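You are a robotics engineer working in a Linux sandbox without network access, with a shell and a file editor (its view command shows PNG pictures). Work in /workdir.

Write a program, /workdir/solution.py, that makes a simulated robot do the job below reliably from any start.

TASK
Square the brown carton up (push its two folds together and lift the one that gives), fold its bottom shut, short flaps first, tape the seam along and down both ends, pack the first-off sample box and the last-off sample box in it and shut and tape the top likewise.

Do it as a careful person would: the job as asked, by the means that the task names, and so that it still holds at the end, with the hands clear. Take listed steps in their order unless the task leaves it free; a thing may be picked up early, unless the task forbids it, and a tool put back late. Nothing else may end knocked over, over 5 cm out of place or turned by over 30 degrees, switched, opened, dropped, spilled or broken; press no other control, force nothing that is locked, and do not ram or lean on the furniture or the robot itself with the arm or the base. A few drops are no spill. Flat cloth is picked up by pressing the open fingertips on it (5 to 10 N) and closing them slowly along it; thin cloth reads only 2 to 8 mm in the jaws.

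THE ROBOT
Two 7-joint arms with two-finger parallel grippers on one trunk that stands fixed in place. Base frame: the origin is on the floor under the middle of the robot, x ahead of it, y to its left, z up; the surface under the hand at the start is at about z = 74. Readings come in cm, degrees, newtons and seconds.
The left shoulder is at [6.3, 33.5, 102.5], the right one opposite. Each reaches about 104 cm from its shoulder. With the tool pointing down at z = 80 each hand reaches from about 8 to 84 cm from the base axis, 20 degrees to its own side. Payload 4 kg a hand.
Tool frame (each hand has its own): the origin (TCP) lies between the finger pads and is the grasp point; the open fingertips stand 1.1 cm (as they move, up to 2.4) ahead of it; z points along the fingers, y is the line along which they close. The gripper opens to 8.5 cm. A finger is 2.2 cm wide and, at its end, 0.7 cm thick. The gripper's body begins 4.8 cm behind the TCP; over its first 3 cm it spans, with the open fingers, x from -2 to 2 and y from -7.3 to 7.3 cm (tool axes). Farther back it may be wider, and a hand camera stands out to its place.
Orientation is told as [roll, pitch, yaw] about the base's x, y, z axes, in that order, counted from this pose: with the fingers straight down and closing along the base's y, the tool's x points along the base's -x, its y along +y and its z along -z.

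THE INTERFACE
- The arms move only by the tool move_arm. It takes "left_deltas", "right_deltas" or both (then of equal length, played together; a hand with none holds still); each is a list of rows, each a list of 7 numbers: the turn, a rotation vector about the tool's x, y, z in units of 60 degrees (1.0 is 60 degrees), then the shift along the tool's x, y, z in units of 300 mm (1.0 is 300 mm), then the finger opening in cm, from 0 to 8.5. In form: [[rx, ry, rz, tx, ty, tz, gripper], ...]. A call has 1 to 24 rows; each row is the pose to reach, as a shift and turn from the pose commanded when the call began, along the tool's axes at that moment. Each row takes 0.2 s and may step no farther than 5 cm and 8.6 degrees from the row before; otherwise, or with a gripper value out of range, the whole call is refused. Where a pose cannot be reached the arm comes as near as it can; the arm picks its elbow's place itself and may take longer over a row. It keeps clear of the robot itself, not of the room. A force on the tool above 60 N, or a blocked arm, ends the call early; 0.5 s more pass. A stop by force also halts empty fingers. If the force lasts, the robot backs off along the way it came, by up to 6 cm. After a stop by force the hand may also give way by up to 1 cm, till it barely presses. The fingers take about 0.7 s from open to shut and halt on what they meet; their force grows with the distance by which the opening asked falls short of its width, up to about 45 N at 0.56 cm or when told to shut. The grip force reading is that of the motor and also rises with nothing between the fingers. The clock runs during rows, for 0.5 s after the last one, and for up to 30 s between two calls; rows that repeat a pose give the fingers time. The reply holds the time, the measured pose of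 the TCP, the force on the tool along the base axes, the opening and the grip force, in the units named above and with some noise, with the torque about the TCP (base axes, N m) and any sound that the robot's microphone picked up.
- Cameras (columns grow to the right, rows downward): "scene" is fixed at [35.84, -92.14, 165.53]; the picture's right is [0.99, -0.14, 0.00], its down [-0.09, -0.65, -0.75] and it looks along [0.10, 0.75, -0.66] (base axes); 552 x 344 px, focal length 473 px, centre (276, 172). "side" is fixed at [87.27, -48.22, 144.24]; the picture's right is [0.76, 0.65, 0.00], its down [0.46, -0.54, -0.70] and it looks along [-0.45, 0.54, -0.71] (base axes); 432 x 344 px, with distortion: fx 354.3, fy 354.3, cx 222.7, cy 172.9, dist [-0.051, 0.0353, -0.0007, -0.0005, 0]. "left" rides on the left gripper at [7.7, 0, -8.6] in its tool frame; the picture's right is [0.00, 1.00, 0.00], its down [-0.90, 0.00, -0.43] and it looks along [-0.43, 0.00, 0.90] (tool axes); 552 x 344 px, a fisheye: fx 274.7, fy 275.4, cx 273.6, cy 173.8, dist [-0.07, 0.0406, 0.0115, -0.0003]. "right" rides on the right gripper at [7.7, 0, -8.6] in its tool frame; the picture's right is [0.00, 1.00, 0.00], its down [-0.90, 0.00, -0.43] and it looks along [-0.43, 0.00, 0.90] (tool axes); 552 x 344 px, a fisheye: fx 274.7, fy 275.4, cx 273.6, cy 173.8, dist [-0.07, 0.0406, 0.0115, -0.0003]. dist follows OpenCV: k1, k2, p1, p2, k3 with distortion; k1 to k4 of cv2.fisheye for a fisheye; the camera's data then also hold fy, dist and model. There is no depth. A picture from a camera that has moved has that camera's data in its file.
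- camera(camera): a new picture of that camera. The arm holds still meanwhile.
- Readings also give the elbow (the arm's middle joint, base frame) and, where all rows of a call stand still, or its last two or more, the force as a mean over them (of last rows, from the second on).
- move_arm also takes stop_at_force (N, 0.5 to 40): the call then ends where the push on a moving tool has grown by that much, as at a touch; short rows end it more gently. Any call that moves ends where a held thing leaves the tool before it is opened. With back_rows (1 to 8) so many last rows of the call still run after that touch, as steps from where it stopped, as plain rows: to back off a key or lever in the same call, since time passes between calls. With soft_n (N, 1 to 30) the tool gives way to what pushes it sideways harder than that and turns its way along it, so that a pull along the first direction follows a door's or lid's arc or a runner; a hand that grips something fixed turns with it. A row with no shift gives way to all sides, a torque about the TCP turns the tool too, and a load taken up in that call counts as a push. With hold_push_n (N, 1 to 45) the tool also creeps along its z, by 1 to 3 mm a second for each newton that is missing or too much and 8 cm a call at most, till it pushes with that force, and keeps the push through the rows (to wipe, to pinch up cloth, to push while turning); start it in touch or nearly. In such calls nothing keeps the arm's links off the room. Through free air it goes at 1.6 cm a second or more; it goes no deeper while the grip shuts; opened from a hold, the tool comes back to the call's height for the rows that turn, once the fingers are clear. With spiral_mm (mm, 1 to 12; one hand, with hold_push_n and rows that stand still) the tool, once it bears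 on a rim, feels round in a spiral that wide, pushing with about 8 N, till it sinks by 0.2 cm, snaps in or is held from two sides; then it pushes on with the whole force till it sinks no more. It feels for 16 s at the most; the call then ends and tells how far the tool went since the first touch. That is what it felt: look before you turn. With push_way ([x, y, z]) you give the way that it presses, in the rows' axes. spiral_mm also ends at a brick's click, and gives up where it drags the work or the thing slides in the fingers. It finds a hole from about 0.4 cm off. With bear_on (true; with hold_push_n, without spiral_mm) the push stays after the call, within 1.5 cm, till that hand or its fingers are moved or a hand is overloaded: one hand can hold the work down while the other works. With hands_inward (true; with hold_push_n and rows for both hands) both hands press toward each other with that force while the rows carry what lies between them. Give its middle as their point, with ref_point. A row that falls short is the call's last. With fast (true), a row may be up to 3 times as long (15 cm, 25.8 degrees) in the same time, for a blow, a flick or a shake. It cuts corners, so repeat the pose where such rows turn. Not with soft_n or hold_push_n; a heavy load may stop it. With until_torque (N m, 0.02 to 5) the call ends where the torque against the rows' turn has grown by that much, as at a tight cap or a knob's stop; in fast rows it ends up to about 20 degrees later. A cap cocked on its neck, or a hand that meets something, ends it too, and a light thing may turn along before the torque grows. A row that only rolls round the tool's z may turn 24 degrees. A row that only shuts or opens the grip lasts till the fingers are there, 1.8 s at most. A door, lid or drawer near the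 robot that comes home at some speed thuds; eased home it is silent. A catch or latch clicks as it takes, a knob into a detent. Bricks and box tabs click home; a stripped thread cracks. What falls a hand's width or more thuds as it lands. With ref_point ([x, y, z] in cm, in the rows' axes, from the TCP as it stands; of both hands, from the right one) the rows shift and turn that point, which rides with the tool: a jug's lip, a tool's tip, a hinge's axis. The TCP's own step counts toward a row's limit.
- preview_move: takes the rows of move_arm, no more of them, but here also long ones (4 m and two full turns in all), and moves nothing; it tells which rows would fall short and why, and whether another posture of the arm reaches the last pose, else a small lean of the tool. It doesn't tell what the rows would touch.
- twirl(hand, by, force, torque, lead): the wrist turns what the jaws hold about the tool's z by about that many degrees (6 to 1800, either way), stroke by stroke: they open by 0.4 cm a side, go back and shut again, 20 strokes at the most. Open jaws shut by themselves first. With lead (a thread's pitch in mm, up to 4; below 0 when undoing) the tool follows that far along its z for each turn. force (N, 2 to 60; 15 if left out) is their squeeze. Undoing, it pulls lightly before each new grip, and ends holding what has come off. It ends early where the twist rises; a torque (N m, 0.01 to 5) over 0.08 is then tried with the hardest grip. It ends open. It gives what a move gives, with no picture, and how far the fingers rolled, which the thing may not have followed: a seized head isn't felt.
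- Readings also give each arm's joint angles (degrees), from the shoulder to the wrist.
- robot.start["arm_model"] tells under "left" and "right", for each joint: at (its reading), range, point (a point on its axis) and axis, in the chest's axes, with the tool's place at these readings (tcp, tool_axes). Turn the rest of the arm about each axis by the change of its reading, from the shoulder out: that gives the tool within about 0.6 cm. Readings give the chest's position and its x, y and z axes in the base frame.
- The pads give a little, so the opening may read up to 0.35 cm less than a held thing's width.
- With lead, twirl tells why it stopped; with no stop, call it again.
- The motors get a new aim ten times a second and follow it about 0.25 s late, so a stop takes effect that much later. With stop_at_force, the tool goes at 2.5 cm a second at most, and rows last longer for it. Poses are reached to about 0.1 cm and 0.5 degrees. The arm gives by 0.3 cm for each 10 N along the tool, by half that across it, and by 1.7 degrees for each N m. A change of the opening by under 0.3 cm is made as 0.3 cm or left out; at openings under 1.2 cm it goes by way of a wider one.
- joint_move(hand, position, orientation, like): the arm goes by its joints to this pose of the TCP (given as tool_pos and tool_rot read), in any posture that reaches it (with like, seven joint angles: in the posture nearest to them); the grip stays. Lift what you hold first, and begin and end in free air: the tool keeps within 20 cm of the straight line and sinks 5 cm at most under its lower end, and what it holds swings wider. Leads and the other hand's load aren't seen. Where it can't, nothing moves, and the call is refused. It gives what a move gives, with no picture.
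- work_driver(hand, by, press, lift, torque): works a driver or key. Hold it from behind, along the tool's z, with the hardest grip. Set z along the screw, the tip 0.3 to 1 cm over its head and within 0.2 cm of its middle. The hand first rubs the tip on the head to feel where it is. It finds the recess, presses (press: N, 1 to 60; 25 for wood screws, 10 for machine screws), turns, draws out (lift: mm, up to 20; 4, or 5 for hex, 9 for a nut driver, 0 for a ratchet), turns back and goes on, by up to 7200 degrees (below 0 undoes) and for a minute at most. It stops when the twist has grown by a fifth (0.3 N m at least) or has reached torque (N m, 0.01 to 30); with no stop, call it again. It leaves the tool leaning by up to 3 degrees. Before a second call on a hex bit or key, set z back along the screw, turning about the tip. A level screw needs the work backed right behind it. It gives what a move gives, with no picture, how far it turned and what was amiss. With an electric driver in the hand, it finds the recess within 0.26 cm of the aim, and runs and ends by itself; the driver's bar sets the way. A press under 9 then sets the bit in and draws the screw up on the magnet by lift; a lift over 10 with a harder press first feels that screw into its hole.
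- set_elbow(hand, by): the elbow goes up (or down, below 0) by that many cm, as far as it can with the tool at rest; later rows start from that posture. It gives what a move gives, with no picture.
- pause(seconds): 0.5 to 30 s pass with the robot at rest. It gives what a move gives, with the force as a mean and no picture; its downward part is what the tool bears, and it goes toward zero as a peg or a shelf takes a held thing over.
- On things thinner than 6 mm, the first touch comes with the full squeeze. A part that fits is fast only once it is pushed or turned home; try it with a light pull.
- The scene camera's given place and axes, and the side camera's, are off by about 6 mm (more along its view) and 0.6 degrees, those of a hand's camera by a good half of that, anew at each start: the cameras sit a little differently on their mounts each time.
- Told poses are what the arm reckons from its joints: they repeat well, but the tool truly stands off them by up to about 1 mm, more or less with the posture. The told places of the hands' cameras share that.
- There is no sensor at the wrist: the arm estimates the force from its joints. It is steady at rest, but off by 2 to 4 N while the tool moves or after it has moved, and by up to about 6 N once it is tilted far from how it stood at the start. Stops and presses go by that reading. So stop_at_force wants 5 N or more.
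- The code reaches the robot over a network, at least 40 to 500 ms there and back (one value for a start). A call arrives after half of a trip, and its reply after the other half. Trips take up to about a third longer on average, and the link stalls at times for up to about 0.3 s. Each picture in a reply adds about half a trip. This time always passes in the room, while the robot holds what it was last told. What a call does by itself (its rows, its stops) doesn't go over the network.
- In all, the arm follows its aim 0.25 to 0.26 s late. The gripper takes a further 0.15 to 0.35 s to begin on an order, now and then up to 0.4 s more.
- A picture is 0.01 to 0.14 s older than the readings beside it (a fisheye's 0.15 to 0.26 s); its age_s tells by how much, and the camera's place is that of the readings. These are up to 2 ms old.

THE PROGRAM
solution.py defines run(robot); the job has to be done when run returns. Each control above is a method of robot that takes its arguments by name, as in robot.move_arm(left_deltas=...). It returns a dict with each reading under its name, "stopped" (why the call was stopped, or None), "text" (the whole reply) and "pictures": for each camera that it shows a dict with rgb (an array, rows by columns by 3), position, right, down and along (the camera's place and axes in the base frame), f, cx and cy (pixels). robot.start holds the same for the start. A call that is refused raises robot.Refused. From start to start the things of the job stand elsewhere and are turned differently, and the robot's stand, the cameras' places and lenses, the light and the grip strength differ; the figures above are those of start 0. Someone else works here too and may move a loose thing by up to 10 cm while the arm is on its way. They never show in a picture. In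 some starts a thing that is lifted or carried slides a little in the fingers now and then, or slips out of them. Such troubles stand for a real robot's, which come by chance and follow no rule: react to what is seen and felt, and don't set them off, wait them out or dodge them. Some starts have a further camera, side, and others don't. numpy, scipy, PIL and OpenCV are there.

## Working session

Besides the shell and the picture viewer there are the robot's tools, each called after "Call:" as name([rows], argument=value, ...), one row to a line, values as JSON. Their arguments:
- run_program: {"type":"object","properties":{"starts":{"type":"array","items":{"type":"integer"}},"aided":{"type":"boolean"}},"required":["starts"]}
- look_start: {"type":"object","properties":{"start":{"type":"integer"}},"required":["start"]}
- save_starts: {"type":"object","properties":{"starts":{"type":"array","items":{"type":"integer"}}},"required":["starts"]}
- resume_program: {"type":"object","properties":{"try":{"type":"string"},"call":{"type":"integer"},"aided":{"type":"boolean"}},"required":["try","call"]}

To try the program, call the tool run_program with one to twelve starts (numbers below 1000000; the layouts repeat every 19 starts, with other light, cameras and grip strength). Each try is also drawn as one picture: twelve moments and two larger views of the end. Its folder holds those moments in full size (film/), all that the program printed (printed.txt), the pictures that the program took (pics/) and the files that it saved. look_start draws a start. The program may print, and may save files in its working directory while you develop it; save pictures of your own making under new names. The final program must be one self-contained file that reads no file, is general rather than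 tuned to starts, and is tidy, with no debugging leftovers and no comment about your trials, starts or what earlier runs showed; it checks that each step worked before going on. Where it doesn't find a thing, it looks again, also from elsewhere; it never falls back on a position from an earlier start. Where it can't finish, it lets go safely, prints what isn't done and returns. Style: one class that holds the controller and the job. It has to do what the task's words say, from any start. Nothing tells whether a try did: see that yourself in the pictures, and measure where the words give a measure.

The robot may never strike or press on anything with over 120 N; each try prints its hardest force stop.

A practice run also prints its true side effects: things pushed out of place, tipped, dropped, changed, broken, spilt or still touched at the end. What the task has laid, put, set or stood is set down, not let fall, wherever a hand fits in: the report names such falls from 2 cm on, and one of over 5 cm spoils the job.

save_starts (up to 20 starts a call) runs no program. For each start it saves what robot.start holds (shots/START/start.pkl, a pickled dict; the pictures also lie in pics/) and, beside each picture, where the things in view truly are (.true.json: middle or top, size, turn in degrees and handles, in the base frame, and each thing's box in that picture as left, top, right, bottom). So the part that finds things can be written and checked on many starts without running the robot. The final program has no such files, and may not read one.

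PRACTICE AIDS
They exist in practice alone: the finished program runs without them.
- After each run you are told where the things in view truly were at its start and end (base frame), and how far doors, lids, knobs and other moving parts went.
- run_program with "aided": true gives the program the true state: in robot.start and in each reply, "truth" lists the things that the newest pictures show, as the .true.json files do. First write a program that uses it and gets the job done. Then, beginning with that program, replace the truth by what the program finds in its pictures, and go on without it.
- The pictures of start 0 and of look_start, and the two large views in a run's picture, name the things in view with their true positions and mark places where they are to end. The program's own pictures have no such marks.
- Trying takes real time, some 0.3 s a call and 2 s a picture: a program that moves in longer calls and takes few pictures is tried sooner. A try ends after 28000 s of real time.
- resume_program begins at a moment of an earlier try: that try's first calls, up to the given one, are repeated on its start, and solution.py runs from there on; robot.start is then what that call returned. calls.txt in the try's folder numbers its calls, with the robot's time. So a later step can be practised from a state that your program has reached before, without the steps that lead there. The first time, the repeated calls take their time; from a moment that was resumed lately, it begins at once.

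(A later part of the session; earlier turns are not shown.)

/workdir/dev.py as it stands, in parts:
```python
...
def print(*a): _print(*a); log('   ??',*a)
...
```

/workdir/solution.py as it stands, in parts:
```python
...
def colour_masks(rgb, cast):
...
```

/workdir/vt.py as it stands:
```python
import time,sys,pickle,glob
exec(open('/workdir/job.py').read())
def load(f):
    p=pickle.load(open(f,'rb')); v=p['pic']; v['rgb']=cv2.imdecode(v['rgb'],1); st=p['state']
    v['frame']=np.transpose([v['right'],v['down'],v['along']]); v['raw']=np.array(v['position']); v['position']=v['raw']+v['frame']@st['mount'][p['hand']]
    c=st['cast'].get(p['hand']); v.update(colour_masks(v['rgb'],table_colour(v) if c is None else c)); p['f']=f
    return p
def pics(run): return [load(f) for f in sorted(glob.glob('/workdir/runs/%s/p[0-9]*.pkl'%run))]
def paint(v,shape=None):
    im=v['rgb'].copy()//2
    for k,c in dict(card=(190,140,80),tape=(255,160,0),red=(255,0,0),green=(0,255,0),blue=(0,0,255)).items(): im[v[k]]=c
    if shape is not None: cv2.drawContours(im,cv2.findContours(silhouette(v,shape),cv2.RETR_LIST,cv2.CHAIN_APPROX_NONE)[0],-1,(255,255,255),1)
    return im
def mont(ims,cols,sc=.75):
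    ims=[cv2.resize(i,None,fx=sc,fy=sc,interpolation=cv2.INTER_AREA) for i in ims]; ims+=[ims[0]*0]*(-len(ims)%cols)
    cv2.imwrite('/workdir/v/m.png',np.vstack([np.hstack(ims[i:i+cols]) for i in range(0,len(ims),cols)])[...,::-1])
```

View /workdir/v/strips048.png

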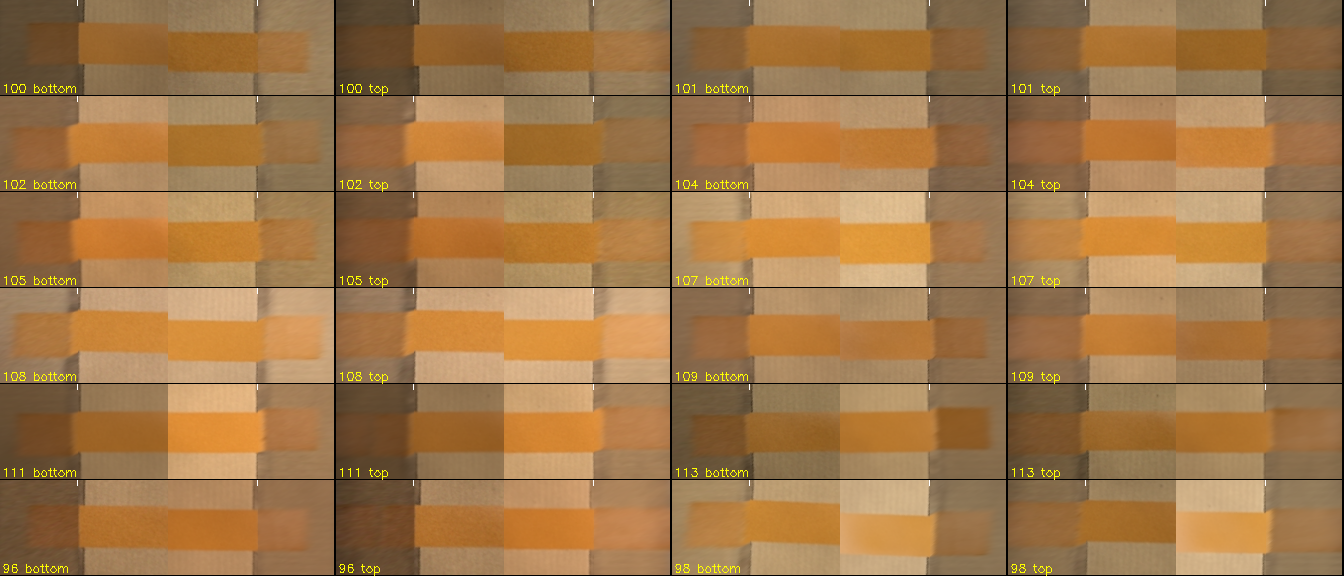

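View /workdir/v/ends048.png

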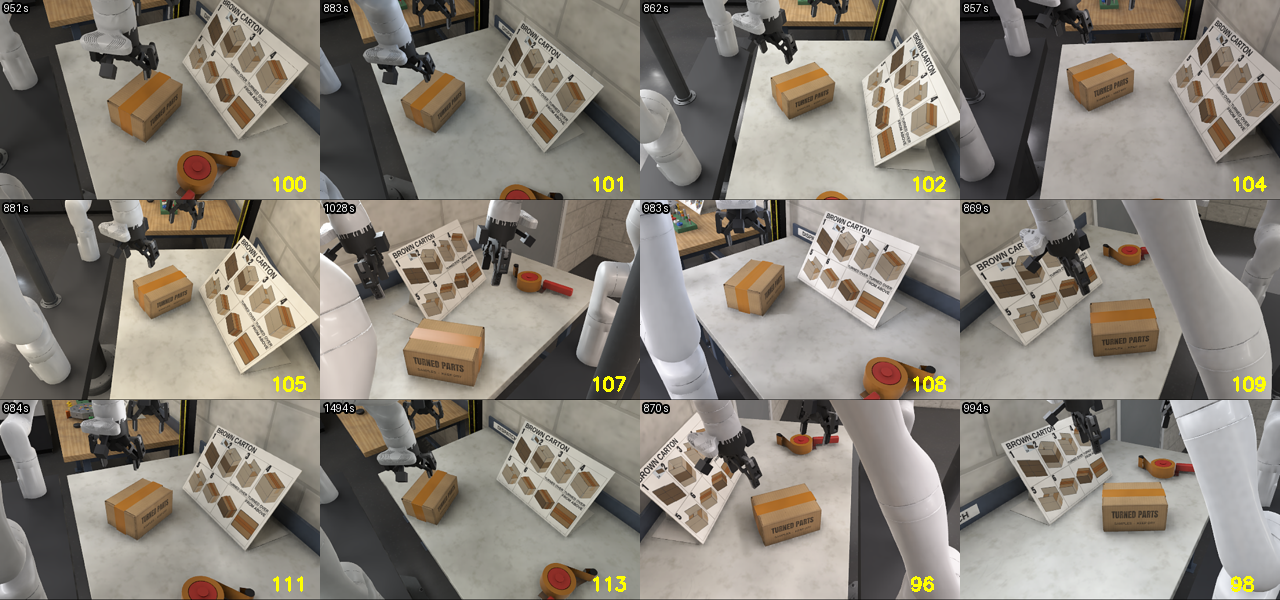

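View /workdir/runs/048_start98/film.png

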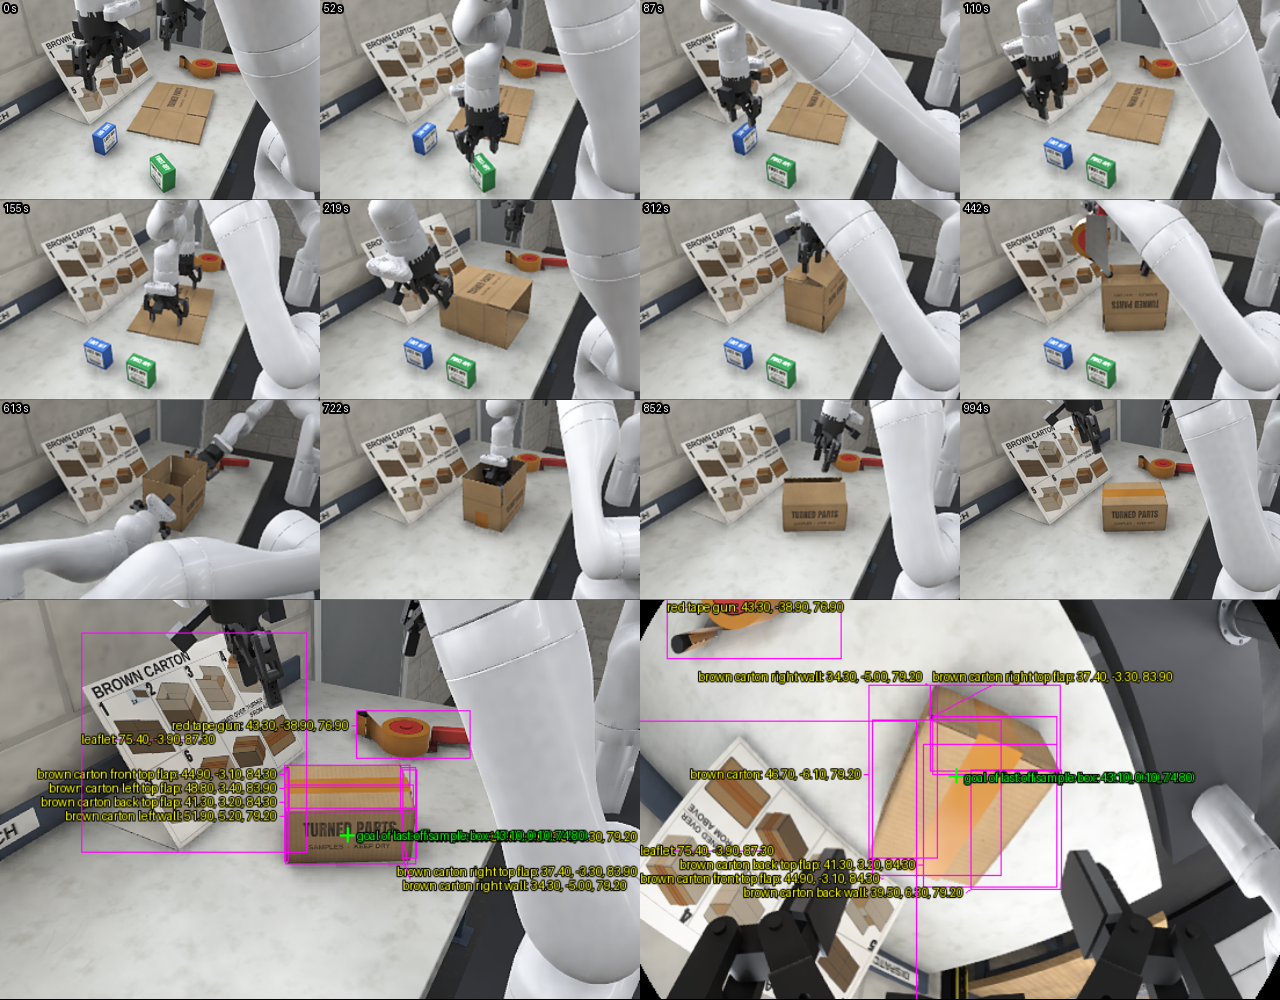

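```bash
cd /workdir && python3 - <<'E'
exec(open('vt.py').read())
import json
d='runs/048_start98'
F=sorted(glob.glob(d+'/pics/*_left.json')+glob.glob(d+'/pics/*_right.json'),key=lambda f:int(f.split('/')[-1].split('_')[0]))
best=None
for a,b in zip(F,F[1:]):
    if 'left' in a and 'right' in b:
        ims=[cv2.imread(f[:-4]+'png')[...,::-1].copy() for f in (a,b)]
        M=[colour_masks(i,np.ones(3)) for i in ims]
        if sum(m['blue'][100:260,200:350].sum() for m in M)>40 and sum(m['green'][100:260,200:350].sum() for m in M)>40: best=ims,a
print(best[1]); mont([i[60:300,130:430] for i in best[0]],2,1.3)
E
```

```text
runs/048_start98/pics/387_left.json
```

View /workdir/v/m.png

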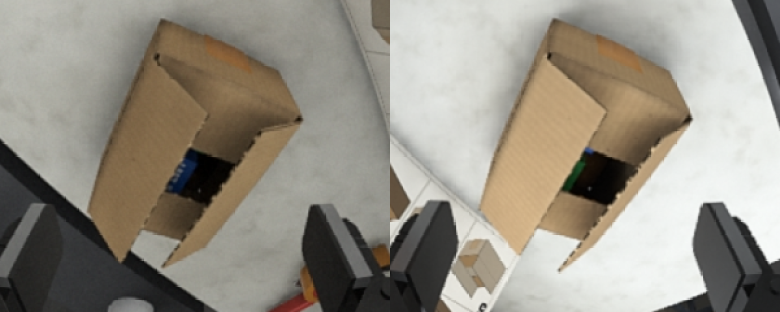

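Call:
run_program(starts=[2014,3307,4521,5876,6190,7433,8768,9052,10391,11627,12845,13179])

```text
start 2014: the program ran to its end; ended at 919 s after 408 calls; force stops 0; side effects: none; picture: runs/049_start2014/film.png
truly, at the start (base frame, cm): brown carton middle [49.0, -4.4, 74.2], turned -98.0 degrees; first-off sample box middle [48.6, 21.0, 77.4], turned -154.0 degrees; brown carton inside top [44.6, -3.8, 81.3], turned -98.0 degrees; last-off sample box middle [38.9, 23.1, 77.4], turned 178.0 degrees; brown carton back wall middle [47.0, -18.3, 75.1], turned to 178.0 degrees (shut 90.0, open 0.0); brown carton back bottom flap middle [38.5, -17.1, 75.1], turned to 0.0 degrees (shut 90.0, open 0.0); brown carton left wall middle [49.4, -1.4, 74.8], turned to 2.0 degrees (shut 90.0, open 0.0); brown carton left bottom flap middle [41.3, -0.3, 74.8], turned to 0.0 degrees (shut 90.0, open 0.0); brown carton front bottom flap middle [40.5, -3.2, 74.2], turned to 0.0 degrees (shut 90.0, open 0.0); brown carton back top flap middle [55.6, -19.5, 75.1], turned to 0.0 degrees (shut 90.0, open 0.0); brown carton left top flap middle [57.6, -2.6, 74.8], turned to 0.0 degrees (shut 90.0, open 0.0); brown carton front top flap middle [57.6, -5.6, 74.2], turned to 0.0 degrees (shut 90.0, open 0.0); leaflet middle [78.2, 6.1, 87.3], turned -78.0 degrees; red tape gun middle [49.1, -38.4, 76.9], turned 24.0 degrees
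truly, at the end (base frame, cm): brown carton middle [47.0, -6.1, 79.2], turned -150.0 degrees; first-off sample box middle [46.9, 2.1, 78.1], turned 31.0 degrees; brown carton inside top [43.3, 0.1, 74.8], turned -150.0 degrees; last-off sample box middle [40.0, -2.1, 78.1], turned -149.0 degrees; brown carton right top flap middle [37.6, -3.3, 83.9], turned to 90.0 degrees (shut 90.0, open 0.0); brown carton left top flap middle [49.0, 3.4, 83.9], turned to 90.0 degrees (shut 90.0, open 0.0); brown carton back top flap middle [41.5, 3.2, 84.3], turned to 90.3 degrees (shut 90.0, open 0.0); brown carton front top flap middle [45.2, -3.0, 84.3], turned to 90.3 degrees (shut 90.0, open 0.0); brown carton right wall middle [34.5, -5.1, 79.2], turned to 89.7 degrees (shut 90.0, open 0.0); brown carton left wall middle [52.1, 5.2, 79.2], turned to 89.7 degrees (shut 90.0, open 0.0); brown carton back wall middle [39.7, 6.2, 79.2], turned to 90.3 degrees (shut 90.0, open 0.0); brown carton left bottom flap middle [49.0, 3.4, 74.5], turned to 89.7 degrees (shut 90.0, open 0.0); brown carton back bottom flap middle [41.5, 3.2, 74.2], turned to 90.0 degrees (shut 90.0, open 0.0); brown carton front bottom flap middle [45.2, -3.0, 74.2], turned to 90.0 degrees (shut 90.0, open 0.0); leaflet middle [78.2, 6.1, 87.3], turned -78.0 degrees; red tape gun middle [49.1, -38.4, 76.9], turned 24.0 degrees
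truly, parts that move: brown carton back wall turns from 90 (shut) to 0 (open) degrees: 178 at the start, 45.7 to 178 on the way, 90.3 at the end; brown carton back bottom flap turns from 90 (shut) to 0 (open) degrees: 0 at the start, 0 to 90.3 on the way, 90 at the end; brown carton left wall turns from 90 (shut) to 0 (open) degrees: 2 at the start, 2 to 134.4 on the way, 89.7 at the end; brown carton left bottom flap turns from 90 (shut) to 0 (open) degrees: 0 at the start, 0 to 112.2 on the way, 89.7 at the end; brown carton front bottom flap turns from 90 (shut) to 0 (open) degrees: 0 at the start, -0.6 to 90.3 on the way, 90 at the end; brown carton back top flap turns from 90 (shut) to 0 (open) degrees: 0 at the start, -0.4 to 90.3 on the way, 90.3 at the end; brown carton left top flap turns from 90 (shut) to 0 (open) degrees: 0 at the start, 0 to 104.6 on the way, 90 at the end; brown carton front top flap turns from 90 (shut) to 0 (open) degrees: 0 at the start, 0 to 90.3 on the way, 90.3 at the end
The carton is packed and taped.

start 3307: the program ran to its end; ended at 1000 s after 385 calls; force stops 0; side effects: none; picture: runs/049_start3307/film.png
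truly, at the start (base frame, cm): brown carton middle [46.4, 3.7, 74.2], turned -125.0 degrees; first-off sample box middle [27.6, -16.5, 77.4], turned 121.0 degrees; brown carton inside top [42.7, 6.2, 81.3], turned -125.0 degrees; last-off sample box middle [38.4, 20.7, 77.4], turned 56.0 degrees; brown carton left bottom flap middle [41.3, 10.8, 74.8], turned to 0.0 degrees (shut 90.0, open 0.0); brown carton back top flap middle [45.6, -12.7, 75.1], turned to 0.0 degrees (shut 90.0, open 0.0); brown carton right top flap middle [43.5, -15.0, 74.4], turned to -0.0 degrees (shut 90.0, open 0.0); brown carton front bottom flap middle [39.3, 8.6, 74.2], turned to 0.0 degrees (shut 90.0, open 0.0); brown carton back wall middle [38.5, -7.8, 75.1], turned to 178.0 degrees (shut 90.0, open 0.0); brown carton left wall middle [48.1, 6.2, 74.8], turned to 2.0 degrees (shut 90.0, open 0.0); brown carton right wall middle [36.7, -10.3, 74.4], turned to 2.0 degrees (shut 90.0, open 0.0); brown carton back bottom flap middle [31.4, -2.9, 75.1], turned to 0.0 degrees (shut 90.0, open 0.0); brown carton left top flap middle [54.9, 1.5, 74.8], turned to 0.0 degrees (shut 90.0, open 0.0); brown carton front top flap middle [53.5, -1.2, 74.2], turned to 0.0 degrees (shut 90.0, open 0.0); leaflet middle [78.0, -7.2, 87.3], turned -91.0 degrees
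truly, at the end (base frame, cm): brown carton middle [47.3, -6.1, 79.2], turned -149.0 degrees; first-off sample box middle [46.9, 2.1, 78.1], turned 30.0 degrees; brown carton inside top [43.6, 0.1, 74.8], turned -149.0 degrees; last-off sample box middle [39.8, -1.9, 78.1], turned 30.0 degrees; brown carton left top flap middle [49.3, 3.5, 83.9], turned to 90.0 degrees (shut 90.0, open 0.0); brown carton right top flap middle [37.9, -3.3, 83.9], turned to 90.0 degrees (shut 90.0, open 0.0); brown carton back top flap middle [41.7, 3.2, 84.3], turned to 90.3 degrees (shut 90.0, open 0.0); brown carton front top flap middle [45.4, -3.0, 84.3], turned to 90.3 degrees (shut 90.0, open 0.0); brown carton left wall middle [52.3, 5.3, 79.2], turned to 89.6 degrees (shut 90.0, open 0.0); brown carton right wall middle [34.8, -5.1, 79.2], turned to 89.6 degrees (shut 90.0, open 0.0); brown carton back wall middle [39.9, 6.3, 79.2], turned to 90.4 degrees (shut 90.0, open 0.0); brown carton left bottom flap middle [49.3, 3.5, 74.5], turned to 89.7 degrees (shut 90.0, open 0.0); brown carton back bottom flap middle [41.7, 3.2, 74.2], turned to 90.0 degrees (shut 90.0, open 0.0); leaflet middle [78.0, -7.2, 87.3], turned -91.0 degrees
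truly, parts that move: brown carton left bottom flap turns from 90 (shut) to 0 (open) degrees: 0 at the start, 0 to 113.1 on the way, 89.7 at the end; brown carton back top flap turns from 90 (shut) to 0 (open) degrees: 0 at the start, -0.5 to 90.3 on the way, 90.3 at the end; brown carton right top flap turns from 90 (shut) to 0 (open) degrees: -0 at the start, -0 to 105.3 on the way, 90 at the end; brown carton front bottom flap turns from 90 (shut) to 0 (open) degrees: 0 at the start, -0.8 to 90.3 on the way, 90 at the end; brown carton back wall turns from 90 (shut) to 0 (open) degrees: 178 at the start, 45 to 178 on the way, 90.4 at the end; brown carton left wall turns from 90 (shut) to 0 (open) degrees: 2 at the start, 2 to 135 on the way, 89.6 at the end; brown carton right wall turns from 90 (shut) to 0 (open) degrees: 2 at the start, 2 to 135 on the way, 89.6 at the end; brown carton back bottom flap turns from 90 (shut) to 0 (open) degrees: 0 at the start, 0 to 90.4 on the way, 90 at the end
The carton is packed and taped.

start 4521: the program ran to its end; ended at 952 s after 398 calls; force stops 0; side effects: none; picture: runs/049_start4521/film.png
truly, at the start (base frame, cm): brown carton middle [46.2, -22.8, 74.2], turned -111.0 degrees; first-off sample box middle [45.6, -2.3, 77.4], turned 12.0 degrees; brown carton inside top [42.1, -21.2, 81.3], turned -111.0 degrees; last-off sample box middle [55.7, 0.7, 77.4], turned -97.0 degrees; brown carton back wall middle [41.2, -35.9, 75.1], turned to 178.0 degrees (shut 90.0, open 0.0); brown carton back top flap middle [49.3, -39.0, 75.1], turned to 0.0 degrees (shut 90.0, open 0.0); brown carton right wall middle [40.1, -38.7, 74.4], turned to 2.0 degrees (shut 90.0, open 0.0); brown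 carton back bottom flap middle [33.2, -32.8, 75.1], turned to 0.0 degrees (shut 90.0, open 0.0); brown carton right top flap middle [47.8, -41.7, 74.4], turned to -0.0 degrees (shut 90.0, open 0.0); brown carton right bottom flap middle [32.4, -35.8, 74.4], turned to -0.0 degrees (shut 90.0, open 0.0); brown carton left wall middle [47.3, -20.0, 74.8], turned to 2.0 degrees (shut 90.0, open 0.0); brown carton front top flap middle [54.3, -25.9, 74.2], turned to 0.0 degrees (shut 90.0, open 0.0); brown carton front bottom flap middle [38.2, -19.7, 74.2], turned to 0.0 degrees (shut 90.0, open 0.0); brown carton left top flap middle [55.0, -23.0, 74.8], turned to 0.0 degrees (shut 90.0, open 0.0); brown carton left bottom flap middle [39.6, -17.1, 74.8], turned to 0.0 degrees (shut 90.0, open 0.0); red tape gun middle [53.8, -58.5, 76.9], turned 2.0 degrees
truly, at the end (base frame, cm): brown carton middle [46.6, -6.1, 79.2], turned -150.0 degrees; first-off sample box middle [46.5, 2.0, 78.1], turned -150.0 degrees; brown carton inside top [43.0, 0.1, 74.8], turned -150.0 degrees; last-off sample box middle [39.6, -2.0, 78.1], turned -150.0 degrees; brown carton left top flap middle [48.7, 3.4, 83.9], turned to 90.0 degrees (shut 90.0, open 0.0); brown carton right top flap middle [37.3, -3.2, 83.9], turned to 90.0 degrees (shut 90.0, open 0.0); brown carton back top flap middle [41.2, 3.2, 84.3], turned to 90.3 degrees (shut 90.0, open 0.0); brown carton front top flap middle [44.9, -3.0, 84.3], turned to 90.3 degrees (shut 90.0, open 0.0); brown carton left wall middle [51.8, 5.3, 79.2], turned to 89.7 degrees (shut 90.0, open 0.0); brown carton right wall middle [34.2, -5.0, 79.2], turned to 89.7 degrees (shut 90.0, open 0.0); brown carton back wall middle [39.4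, 6.3, 79.2], turned to 90.3 degrees (shut 90.0, open 0.0); brown carton left bottom flap middle [48.7, 3.4, 74.5], turned to 89.7 degrees (shut 90.0, open 0.0); brown carton back bottom flap middle [41.2, 3.2, 74.2], turned to 90.0 degrees (shut 90.0, open 0.0); brown carton front bottom flap middle [44.9, -3.0, 74.2], turned to 90.0 degrees (shut 90.0, open 0.0)
truly, parts that move: brown carton back wall turns from 90 (shut) to 0 (open) degrees: 178 at the start, 45.1 to 178 on the way, 90.3 at the end; brown carton back top flap turns from 90 (shut) to 0 (open) degrees: 0 at the start, -0.1 to 90.3 on the way, 90.3 at the end; brown carton right wall turns from 90 (shut) to 0 (open) degrees: 2 at the start, 2 to 134.9 on the way, 89.7 at the end; brown carton back bottom flap turns from 90 (shut) to 0 (open) degrees: 0 at the start, 0 to 90.3 on the way, 90 at the end; brown carton right top flap turns from 90 (shut) to 0 (open) degrees: -0 at the start, -0 to 105.7 on the way, 90 at the end; brown carton right bottom flap turns from 90 (shut) to 0 (open) degrees: -0 at the start, -0 to 112.8 on the way, 89.7 at the end; brown carton left wall turns from 90 (shut) to 0 (open) degrees: 2 at the start, 2 to 134.9 on the way, 89.7 at the end; brown carton front top flap turns from 90 (shut) to 0 (open) degrees: 0 at the start, 0 to 90.3 on the way, 90.3 at the end
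The carton is packed and taped.

start 5876: the program ran to its end; ended at 1020 s after 452 calls; force stops 0; side effects: none; picture: runs/049_start5876/film.png
truly, at the start (base frame, cm): brown carton middle [38.8, 1.1, 74.2], turned -84.0 degrees; first-off sample box middle [28.3, 19.4, 77.4], turned -177.0 degrees; brown carton inside top [34.4, 0.6, 81.3], turned -84.0 degrees; last-off sample box middle [54.0, 26.7, 77.4], turned -103.0 degrees; brown carton back top flap middle [48.9, -11.9, 75.1], turned to 0.0 degrees (shut 90.0, open 0.0); brown carton back wall middle [40.3, -12.8, 75.1], turned to 178.0 degrees (shut 90.0, open 0.0); leaflet middle [75.8, -1.1, 87.3], turned -91.0 degrees; brown carton front top flap middle [47.4, 2.0, 74.2], turned to 0.0 degrees (shut 90.0, open 0.0); brown carton left top flap middle [46.7, 5.0, 74.8], turned to 0.0 degrees (shut 90.0, open 0.0); red tape gun middle [44.3, -30.2, 76.9], turned 27.0 degrees; brown carton left wall middle [38.5, 4.1, 74.8], turned to 2.0 degrees (shut 90.0, open 0.0); brown carton back bottom flap middle [31.7, -13.7, 75.1], turned to 0.0 degrees (shut 90.0, open 0.0); brown carton front bottom flap middle [30.2, 0.2, 74.2], turned to 0.0 degrees (shut 90.0, open 0.0); brown carton left bottom flap middle [30.3, 3.2, 74.8], turned to 0.0 degrees (shut 90.0, open 0.0)
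truly, at the end (base frame, cm): brown carton middle [46.7, -6.2, 79.2], turned -150.0 degrees; first-off sample box middle [46.8, 2.0, 78.1], turned 31.0 degrees; brown carton inside top [43.1, 0.0, 74.8], turned -150.0 degrees; last-off sample box middle [39.4, -2.4, 78.1], turned -150.0 degrees; brown carton left top flap middle [48.8, 3.4, 83.9], turned to 89.9 degrees (shut 90.0, open 0.0); brown carton right top flap middle [37.4, -3.3, 83.9], turned to 89.9 degrees (shut 90.0, open 0.0); brown carton back top flap middle [41.3, 3.2, 84.3], turned to 90.0 degrees (shut 90.0, open 0.0); brown carton front top flap middle [44.9, -3.1, 84.3], turned to 90.3 degrees (shut 90.0, open 0.0); brown carton left wall middle [51.9, 5.2, 79.2], turned to 89.9 degrees (shut 90.0, open 0.0); brown carton right wall middle [34.3, -5.1, 79.2], turned to 89.9 degrees (shut 90.0, open 0.0); brown carton back wall middle [39.5, 6.2, 79.2], turned to 90.1 degrees (shut 90.0, open 0.0); brown carton left bottom flap middle [48.8, 3.4, 74.5], turned to 89.7 degrees (shut 90.0, open 0.0); brown carton back bottom flap middle [41.3, 3.2, 74.2], turned to 90.0 degrees (shut 90.0, open 0.0); brown carton front bottom flap middle [44.9, -3.1, 74.2], turned to 90.0 degrees (shut 90.0, open 0.0); red tape gun middle [44.5, -30.1, 76.9], turned 27.0 degrees; leaflet middle [75.8, -1.1, 87.3], turned -91.0 degrees
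truly, parts that move: brown carton back top flap turns from 90 (shut) to 0 (open) degrees: 0 at the start, -0.1 to 90 on the way, 90 at the end; brown carton back wall turns from 90 (shut) to 0 (open) degrees: 178 at the start, 45.2 to 178 on the way, 90.1 at the end; brown carton front top flap turns from 90 (shut) to 0 (open) degrees: 0 at the start, -1 to 90.3 on the way, 90.3 at the end; brown carton left top flap turns from 90 (shut) to 0 (open) degrees: 0 at the start, 0 to 103.6 on the way, 89.9 at the end; brown carton left wall turns from 90 (shut) to 0 (open) degrees: 2 at the start, 2 to 134.8 on the way, 89.9 at the end; brown carton back bottom flap turns from 90 (shut) to 0 (open) degrees: 0 at the start, 0 to 90.3 on the way, 90 at the end; brown carton front bottom flap turns from 90 (shut) to 0 (open) degrees: 0 at the start, -0.3 to 90.3 on the way, 90 at the end; brown carton left bottom flap turns from 90 (shut) to 0 (open) degrees: 0 at the start, 0 to 111.6 on the way, 89.7 at the end
While trying to tape the bottom: the tape gun has slid in the fingers.
The carton is packed and taped.

start 6190: the program ran to its end; ended at 940 s after 389 calls; force stops 0; side effects: none; picture: runs/049_start6190/film.png
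truly, at the start (base frame, cm): brown carton middle [49.2, -5.3, 74.2], turned -98.0 degrees; first-off sample box middle [32.6, 16.9, 77.4], turned -65.0 degrees; brown carton inside top [44.8, -4.7, 81.3], turned -98.0 degrees; last-off sample box middle [50.3, 10.3, 77.4], turned 28.0 degrees; brown carton back wall middle [47.1, -19.2, 75.1], turned to 178.0 degrees (shut 90.0, open 0.0); brown carton back bottom flap middle [38.6, -17.9, 75.1], turned to 0.0 degrees (shut 90.0, open 0.0); brown carton right wall middle [46.7, -22.2, 74.4], turned to 2.0 degrees (shut 90.0, open 0.0); brown carton right bottom flap middle [38.6, -21.0, 74.4], turned to -0.0 degrees (shut 90.0, open 0.0); brown carton front bottom flap middle [40.6, -4.1, 74.2], turned to 0.0 degrees (shut 90.0, open 0.0); brown carton back top flap middle [55.7, -20.4, 75.1], turned to 0.0 degrees (shut 90.0, open 0.0); brown carton left wall middle [49.6, -2.4, 74.8], turned to 2.0 degrees (shut 90.0, open 0.0); brown carton left bottom flap middle [41.5, -1.2, 74.8], turned to 0.0 degrees (shut 90.0, open 0.0); brown carton right top flap middle [54.9, -23.4, 74.4], turned to -0.0 degrees (shut 90.0, open 0.0); brown carton front top flap middle [57.7, -6.6, 74.2], turned to 0.0 degrees (shut 90.0, open 0.0); brown carton left top flap middle [57.8, -3.6, 74.8], turned to 0.0 degrees (shut 90.0, open 0.0); leaflet middle [77.4, -4.5, 87.3], turned -96.0 degrees
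truly, at the end (base frame, cm): brown carton middle [46.9, -6.2, 79.2], turned -150.0 degrees; brown carton inside top [43.3, 0.0, 74.8], turned -150.0 degrees; last-off sample box middle [39.6, -2.3, 78.1], turned 30.0 degrees; brown carton right top flap middle [37.6, -3.4, 83.9], turned to 89.8 degrees (shut 90.0, open 0.0); brown carton left top flap middle [49.0, 3.3, 83.9], turned to 89.8 degrees (shut 90.0, open 0.0); brown carton back top flap middle [41.4, 3.1, 84.3], turned to 90.2 degrees (shut 90.0, open 0.0); brown carton front top flap middle [45.1, -3.1, 84.3], turned to 90.2 degrees (shut 90.0, open 0.0); brown carton right wall middle [34.5, -5.2, 79.2], turned to 89.7 degrees (shut 90.0, open 0.0); brown carton left wall middle [52.1, 5.1, 79.2], turned to 89.7 degrees (shut 90.0, open 0.0); brown carton back wall middle [39.6, 6.2, 79.2], turned to 90.3 degrees (shut 90.0, open 0.0); brown carton left bottom flap middle [49.0, 3.3, 74.5], turned to 89.7 degrees (shut 90.0, open 0.0); brown carton back bottom flap middle [41.4, 3.1, 74.2], turned to 90.0 degrees (shut 90.0, open 0.0); brown carton front bottom flap middle [45.1, -3.1, 74.2], turned to 90.0 degrees (shut 90.0, open 0.0); leaflet middle [77.4, -4.5, 87.3], turned -96.0 degrees
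truly, parts that move: brown carton back wall turns from 90 (shut) to 0 (open) degrees: 178 at the start, 45.3 to 178 on the way, 90.3 at the end; brown carton back bottom flap turns from 90 (shut) to 0 (open) degrees: 0 at the start, 0 to 90.3 on the way, 90 at the end; brown carton right wall turns from 90 (shut) to 0 (open) degrees: 2 at the start, 2 to 134.7 on the way, 89.7 at the end; brown carton right bottom flap turns from 90 (shut) to 0 (open) degrees: -0 at the start, -0 to 112.6 on the way, 89.7 at the end; brown carton front bottom flap turns from 90 (shut) to 0 (open) degrees: 0 at the start, -0.8 to 90.3 on the way, 90 at the end; brown carton back top flap turns from 90 (shut) to 0 (open) degrees: 0 at the start, -0.4 to 90.2 on the way, 90.2 at the end; brown carton left wall turns from 90 (shut) to 0 (open) degrees: 2 at the start, 2 to 134.7 on the way, 89.7 at the end; brown carton left bottom flap turns from 90 (shut) to 0 (open) degrees: 0 at the start, 0 to 112.1 on the way, 89.7 at the end
The carton is packed and taped.

start 7433: the program ran to its end; ended at 878 s after 388 calls; force stops 0; side effects: none; picture: runs/049_start7433/film.png
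truly, at the start (base frame, cm): brown carton middle [41.1, -8.3, 74.2], turned -62.0 degrees; first-off sample box middle [43.0, 8.0, 77.4], turned -16.0 degrees; brown carton inside top [37.2, -10.5, 81.3], turned -62.0 degrees; last-off sample box middle [57.5, 12.1, 77.4], turned 158.0 degrees; brown carton back wall middle [47.7, -20.7, 75.1], turned to 178.0 degrees (shut 90.0, open 0.0); brown carton back bottom flap middle [40.1, -24.8, 75.1], turned to 0.0 degrees (shut 90.0, open 0.0); brown carton back top flap middle [55.3, -16.6, 75.1], turned to 0.0 degrees (shut 90.0, open 0.0); leaflet middle [75.4, -19.7, 87.3], turned -91.0 degrees; brown carton left top flap middle [46.9, -1.8, 74.8], turned to 0.0 degrees (shut 90.0, open 0.0); brown carton front bottom flap middle [33.5, -12.5, 74.2], turned to 0.0 degrees (shut 90.0, open 0.0); brown carton front top flap middle [48.7, -4.2, 74.2], turned to 0.0 degrees (shut 90.0, open 0.0); brown carton left wall middle [39.6, -5.7, 74.8], turned to 2.0 degrees (shut 90.0, open 0.0); red tape gun middle [52.9, -55.3, 76.9], turned 12.0 degrees; brown carton left bottom flap middle [32.4, -9.6, 74.8], turned to 0.0 degrees (shut 90.0, open 0.0)
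truly, at the end (base frame, cm): brown carton middle [46.7, -6.5, 79.2], turned -150.0 degrees; first-off sample box middle [46.5, 1.9, 78.1], turned -150.0 degrees; brown carton inside top [43.1, -0.3, 74.8], turned -150.0 degrees; last-off sample box middle [39.5, -2.1, 78.1], turned -150.0 degrees; brown carton left top flap middle [48.9, 3.0, 83.9], turned to 90.0 degrees (shut 90.0, open 0.0); brown carton right top flap middle [37.3, -3.5, 83.9], turned to 90.0 degrees (shut 90.0, open 0.0); brown carton back top flap middle [41.3, 2.8, 84.3], turned to 90.3 degrees (shut 90.0, open 0.0); brown carton front top flap middle [44.9, -3.4, 84.3], turned to 90.3 degrees (shut 90.0, open 0.0); brown carton left wall middle [51.9, 4.8, 79.2], turned to 89.7 degrees (shut 90.0, open 0.0); brown carton right wall middle [34.2, -5.3, 79.2], turned to 89.7 degrees (shut 90.0, open 0.0); brown carton back wall middle [39.5, 5.9, 79.2], turned to 90.3 degrees (shut 90.0, open 0.0); brown carton left bottom flap middle [48.9, 3.0, 74.5], turned to 89.7 degrees (shut 90.0, open 0.0); brown carton back bottom flap middle [41.3, 2.8, 74.2], turned to 90.0 degrees (shut 90.0, open 0.0); brown carton front bottom flap middle [44.9, -3.4, 74.2], turned to 90.0 degrees (shut 90.0, open 0.0); leaflet middle [75.4, -19.7, 87.3], turned -91.0 degrees
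truly, parts that move: brown carton back wall turns from 90 (shut) to 0 (open) degrees: 178 at the start, 45 to 178 on the way, 90.3 at the end; brown carton back bottom flap turns from 90 (shut) to 0 (open) degrees: 0 at the start, 0 to 90.3 on the way, 90 at the end; brown carton back top flap turns from 90 (shut) to 0 (open) degrees: 0 at the start, -0.8 to 90.3 on the way, 90.3 at the end; brown carton left top flap turns from 90 (shut) to 0 (open) degrees: 0 at the start, 0 to 104.6 on the way, 90 at the end; brown carton front bottom flap turns from 90 (shut) to 0 (open) degrees: 0 at the start, -0.7 to 90.3 on the way, 90 at the end; brown carton front top flap turns from 90 (shut) to 0 (open) degrees: 0 at the start, -0.6 to 90.3 on the way, 90.3 at the end; brown carton left wall turns from 90 (shut) to 0 (open) degrees: 2 at the start, 2 to 135 on the way, 89.7 at the end; brown carton left bottom flap turns from 90 (shut) to 0 (open) degrees: 0 at the start, 0 to 112.5 on the way, 89.7 at the end
The carton is packed and taped.

start 8768: the program ran to its end; ended at 1137 s after 436 calls; force stops 0; side effects: none; picture: runs/049_start8768/film.png
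truly, at the start (base frame, cm): brown carton middle [52.9, -16.2, 74.2], turned -66.0 degrees; first-off sample box middle [43.9, 2.0, 77.4], turned 9.0 degrees; brown carton inside top [48.8, -18.0, 81.3], turned -66.0 degrees; last-off sample box middle [37.9, 14.2, 77.4], turned 147.0 degrees; brown carton back bottom flap middle [50.8, -32.5, 75.1], turned to 0.0 degrees (shut 90.0, open 0.0); brown carton right bottom flap middle [52.4, -35.1, 74.4], turned to -0.0 degrees (shut 90.0, open 0.0); brown carton front bottom flap middle [45.0, -19.7, 74.2], turned to 0.0 degrees (shut 90.0, open 0.0); brown carton back wall middle [58.7, -28.9, 75.1], turned to 178.0 degrees (shut 90.0, open 0.0); brown carton left bottom flap middle [44.2, -16.8, 74.8], turned to 0.0 degrees (shut 90.0, open 0.0); brown carton right wall middle [59.9, -31.7, 74.4], turned to 2.0 degrees (shut 90.0, open 0.0); brown carton left wall middle [51.7, -13.4, 74.8], turned to 2.0 degrees (shut 90.0, open 0.0); brown carton back top flap middle [66.5, -25.4, 75.1], turned to 0.0 degrees (shut 90.0, open 0.0); brown carton left top flap middle [59.2, -10.0, 74.8], turned to 0.0 degrees (shut 90.0, open 0.0); brown carton front top flap middle [60.8, -12.6, 74.2], turned to 0.0 degrees (shut 90.0, open 0.0); red tape gun middle [50.6, -55.3, 76.9], turned -10.0 degrees; leaflet middle [82.7, -15.2, 87.3], turned -83.0 degrees
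truly, at the end (base frame, cm): brown carton middle [46.6, -6.4, 79.2], turned -150.0 degrees; first-off sample box middle [46.4, 1.6, 78.1], turned -149.0 degrees; brown carton inside top [43.0, -0.2, 74.8], turned -150.0 degrees; last-off sample box middle [39.5, -2.5, 78.1], turned -149.0 degrees; red tape gun middle [50.6, -55.3, 76.9], turned -10.0 degrees; brown carton back top flap middle [41.2, 2.9, 84.3], turned to 90.2 degrees (shut 90.0, open 0.0); brown carton left top flap middle [48.8, 3.1, 83.9], turned to 89.8 degrees (shut 90.0, open 0.0); brown carton front top flap middle [44.8, -3.3, 84.3], turned to 90.2 degrees (shut 90.0, open 0.0); brown carton right top flap middle [37.3, -3.5, 83.9], turned to 89.8 degrees (shut 90.0, open 0.0); brown carton back wall middle [39.4, 6.0, 79.2], turned to 90.1 degrees (shut 90.0, open 0.0); brown carton left wall middle [51.8, 4.9, 79.2], turned to 89.9 degrees (shut 90.0, open 0.0); brown carton right wall middle [34.2, -5.3, 79.2], turned to 89.9 degrees (shut 90.0, open 0.0); brown carton left bottom flap middle [48.8, 3.1, 74.5], turned to 89.7 degrees (shut 90.0, open 0.0); brown carton back bottom flap middle [41.2, 2.9, 74.2], turned to 90.0 degrees (shut 90.0, open 0.0); brown carton front bottom flap middle [44.8, -3.3, 74.2], turned to 90.0 degrees (shut 90.0, open 0.0); brown carton right bottom flap middle [37.3, -3.5, 74.5], turned to 89.7 degrees (shut 90.0, open 0.0)
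truly, parts that move: brown carton back bottom flap turns from 90 (shut) to 0 (open) degrees: 0 at the start, 0 to 90.2 on the way, 90 at the end; brown carton right bottom flap turns from 90 (shut) to 0 (open) degrees: -0 at the start, -0 to 113.5 on the way, 89.7 at the end; brown carton front bottom flap turns from 90 (shut) to 0 (open) degrees: 0 at the start, -0.3 to 90.2 on the way, 90 at the end; brown carton back wall turns from 90 (shut) to 0 (open) degrees: 178 at the start, 45.4 to 178 on the way, 90.1 at the end; brown carton left bottom flap turns from 90 (shut) to 0 (open) degrees: 0 at the start, 0 to 110.3 on the way, 89.7 at the end; brown carton right wall turns from 90 (shut) to 0 (open) degrees: 2 at the start, 2 to 134.6 on the way, 89.9 at the end; brown carton left wall turns from 90 (shut) to 0 (open) degrees: 2 at the start, 2 to 134.6 on the way, 89.9 at the end; brown carton back top flap turns from 90 (shut) to 0 (open) degrees: 0 at the start, 0 to 90.2 on the way, 90.2 at the end
While trying to tape the top: the tape gun is not in the fingers.
The carton is packed and taped.

start 9052: the program ran to its end; ended at 1073 s after 398 calls; force stops 0; side effects: none; picture: runs/049_start9052/film.png
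truly, at the start (base frame, cm): brown carton middle [56.1, -2.6, 74.2], turned -106.0 degrees; first-off sample box middle [43.6, 25.0, 77.4], turned -2.0 degrees; brown carton inside top [51.9, -1.4, 81.3], turned -106.0 degrees; last-off sample box middle [49.2, 13.7, 77.4], turned 86.0 degrees; brown carton back wall middle [52.3, -16.1, 75.1], turned to 178.0 degrees (shut 90.0, open 0.0); brown carton back bottom flap middle [44.0, -13.7, 75.1], turned to 0.0 degrees (shut 90.0, open 0.0); brown carton back top flap middle [60.6, -18.4, 75.1], turned to 0.0 degrees (shut 90.0, open 0.0); brown carton left bottom flap middle [49.0, 2.5, 74.8], turned to 0.0 degrees (shut 90.0, open 0.0); brown carton front bottom flap middle [47.8, -0.2, 74.2], turned to 0.0 degrees (shut 90.0, open 0.0); brown carton left wall middle [57.0, 0.3, 74.8], turned to 2.0 degrees (shut 90.0, open 0.0); brown carton front top flap middle [64.4, -5.0, 74.2], turned to 0.0 degrees (shut 90.0, open 0.0); red tape gun middle [47.5, -43.3, 76.9], turned 12.0 degrees; brown carton left top flap middle [64.9, -2.0, 74.8], turned to 0.0 degrees (shut 90.0, open 0.0); leaflet middle [80.7, -1.6, 87.3], turned -98.0 degrees
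truly, at the end (base frame, cm): brown carton middle [46.5, -6.2, 79.2], turned -150.0 degrees; first-off sample box middle [46.5, 1.9, 78.1], turned -150.0 degrees; brown carton inside top [43.0, 0.0, 74.8], turned -150.0 degrees; last-off sample box middle [39.4, -2.1, 78.1], turned 30.0 degrees; brown carton left top flap middle [48.7, 3.3, 83.9], turned to 90.0 degrees (shut 90.0, open 0.0); brown carton right top flap middle [37.2, -3.3, 83.9], turned to 90.0 degrees (shut 90.0, open 0.0); brown carton back top flap middle [41.1, 3.2, 84.3], turned to 90.3 degrees (shut 90.0, open 0.0); brown carton front top flap middle [44.8, -3.1, 84.3], turned to 90.3 degrees (shut 90.0, open 0.0); brown carton left wall middle [51.8, 5.1, 79.2], turned to 89.8 degrees (shut 90.0, open 0.0); brown carton right wall middle [34.1, -5.0, 79.2], turned to 89.8 degrees (shut 90.0, open 0.0); brown carton back wall middle [39.3, 6.3, 79.2], turned to 90.2 degrees (shut 90.0, open 0.0); brown carton left bottom flap middle [48.7, 3.3, 74.5], turned to 89.7 degrees (shut 90.0, open 0.0); brown carton back bottom flap middle [41.1, 3.2, 74.2], turned to 90.0 degrees (shut 90.0, open 0.0); leaflet middle [80.7, -1.6, 87.3], turned -98.0 degrees; red tape gun middle [47.8, -43.2, 76.9], turned 11.0 degrees
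truly, parts that move: brown carton back wall turns from 90 (shut) to 0 (open) degrees: 178 at the start, 45 to 178 on the way, 90.2 at the end; brown carton back bottom flap turns from 90 (shut) to 0 (open) degrees: 0 at the start, 0 to 90.3 on the way, 90 at the end; brown carton back top flap turns from 90 (shut) to 0 (open) degrees: 0 at the start, 0 to 90.3 on the way, 90.3 at the end; brown carton left bottom flap turns from 90 (shut) to 0 (open) degrees: 0 at the start, 0 to 113.3 on the way, 89.7 at the end; brown carton front bottom flap turns from 90 (shut) to 0 (open) degrees: 0 at the start, 0 to 90.3 on the way, 90 at the end; brown carton left wall turns from 90 (shut) to 0 (open) degrees: 2 at the start, 2 to 135 on the way, 89.8 at the end; brown carton front top flap turns from 90 (shut) to 0 (open) degrees: 0 at the start, 0 to 90.3 on the way, 90.3 at the end; brown carton left top flap turns from 90 (shut) to 0 (open) degrees: 0 at the start, 0 to 105.6 on the way, 90 at the end
The carton is packed and taped.

start 10391: the program ran to its end; ended at 861 s after 381 calls; force stops 0; side effects: none; picture: runs/049_start10391/film.png
truly, at the start (base frame, cm): brown carton middle [46.3, -13.1, 74.2], turned -97.0 degrees; first-off sample box middle [57.8, 2.6, 77.4], turned 50.0 degrees; brown carton inside top [41.9, -12.5, 81.3], turned -97.0 degrees; last-off sample box middle [39.2, 15.6, 77.4], turned 33.0 degrees; brown carton back wall middle [44.6, -27.0, 75.1], turned to 178.0 degrees (shut 90.0, open 0.0); brown carton back top flap middle [53.2, -28.0, 75.1], turned to 0.0 degrees (shut 90.0, open 0.0); brown carton back bottom flap middle [36.0, -25.9, 75.1], turned to 0.0 degrees (shut 90.0, open 0.0); brown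 carton front top flap middle [54.9, -14.2, 74.2], turned to 0.0 degrees (shut 90.0, open 0.0); brown carton left wall middle [46.7, -10.1, 74.8], turned to 2.0 degrees (shut 90.0, open 0.0); brown carton left bottom flap middle [38.5, -9.1, 74.8], turned to 0.0 degrees (shut 90.0, open 0.0); brown carton left top flap middle [54.9, -11.1, 74.8], turned to 0.0 degrees (shut 90.0, open 0.0); brown carton front bottom flap middle [37.8, -12.0, 74.2], turned to 0.0 degrees (shut 90.0, open 0.0); red tape gun middle [43.0, -53.6, 76.9], turned -13.0 degrees; leaflet middle [77.1, -14.4, 87.3], turned -95.0 degrees
truly, at the end (base frame, cm): brown carton middle [46.8, -6.4, 79.2], turned -150.0 degrees; first-off sample box middle [46.5, 2.0, 78.1], turned -150.0 degrees; last-off sample box middle [39.5, -2.2, 78.1], turned 30.0 degrees; brown carton left top flap middle [48.9, 3.1, 83.9], turned to 90.0 degrees (shut 90.0, open 0.0); brown carton right top flap middle [37.4, -3.5, 83.9], turned to 90.0 degrees (shut 90.0, open 0.0); brown carton back top flap middle [41.3, 2.9, 84.3], turned to 90.3 degrees (shut 90.0, open 0.0); brown carton front top flap middle [45.0, -3.3, 84.3], turned to 90.3 degrees (shut 90.0, open 0.0); brown carton left wall middle [52.0, 4.9, 79.2], turned to 89.7 degrees (shut 90.0, open 0.0); brown carton right wall middle [34.3, -5.2, 79.2], turned to 89.7 degrees (shut 90.0, open 0.0); brown carton back wall middle [39.6, 6.0, 79.2], turned to 90.4 degrees (shut 90.0, open 0.0); brown carton left bottom flap middle [48.9, 3.1, 74.5], turned to 89.7 degrees (shut 90.0, open 0.0); brown carton back bottom flap middle [41.3, 2.9, 74.2], turned to 90.0 degrees (shut 90.0, open 0.0); brown carton front bottom flap middle [45.0, -3.3, 74.2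], turned to 90.0 degrees (shut 90.0, open 0.0); leaflet middle [77.1, -14.4, 87.3], turned -95.0 degrees
truly, parts that move: brown carton back wall turns from 90 (shut) to 0 (open) degrees: 178 at the start, 45.2 to 178 on the way, 90.4 at the end; brown carton back top flap turns from 90 (shut) to 0 (open) degrees: 0 at the start, -0.7 to 90.3 on the way, 90.3 at the end; brown carton back bottom flap turns from 90 (shut) to 0 (open) degrees: 0 at the start, 0 to 90.3 on the way, 90 at the end; brown carton front top flap turns from 90 (shut) to 0 (open) degrees: 0 at the start, 0 to 90.3 on the way, 90.3 at the end; brown carton left wall turns from 90 (shut) to 0 (open) degrees: 2 at the start, 2 to 134.8 on the way, 89.7 at the end; brown carton left bottom flap turns from 90 (shut) to 0 (open) degrees: 0 at the start, 0 to 111.5 on the way, 89.7 at the end; brown carton left top flap turns from 90 (shut) to 0 (open) degrees: 0 at the start, 0 to 105.8 on the way, 90 at the end; brown carton front bottom flap turns from 90 (shut) to 0 (open) degrees: 0 at the start, -0.8 to 90.3 on the way, 90 at the end
The carton is packed and taped.

start 11627: the program ran to its end; ended at 1409 s after 526 calls; force stops 0; side effects: none; picture: runs/049_start11627/film.png
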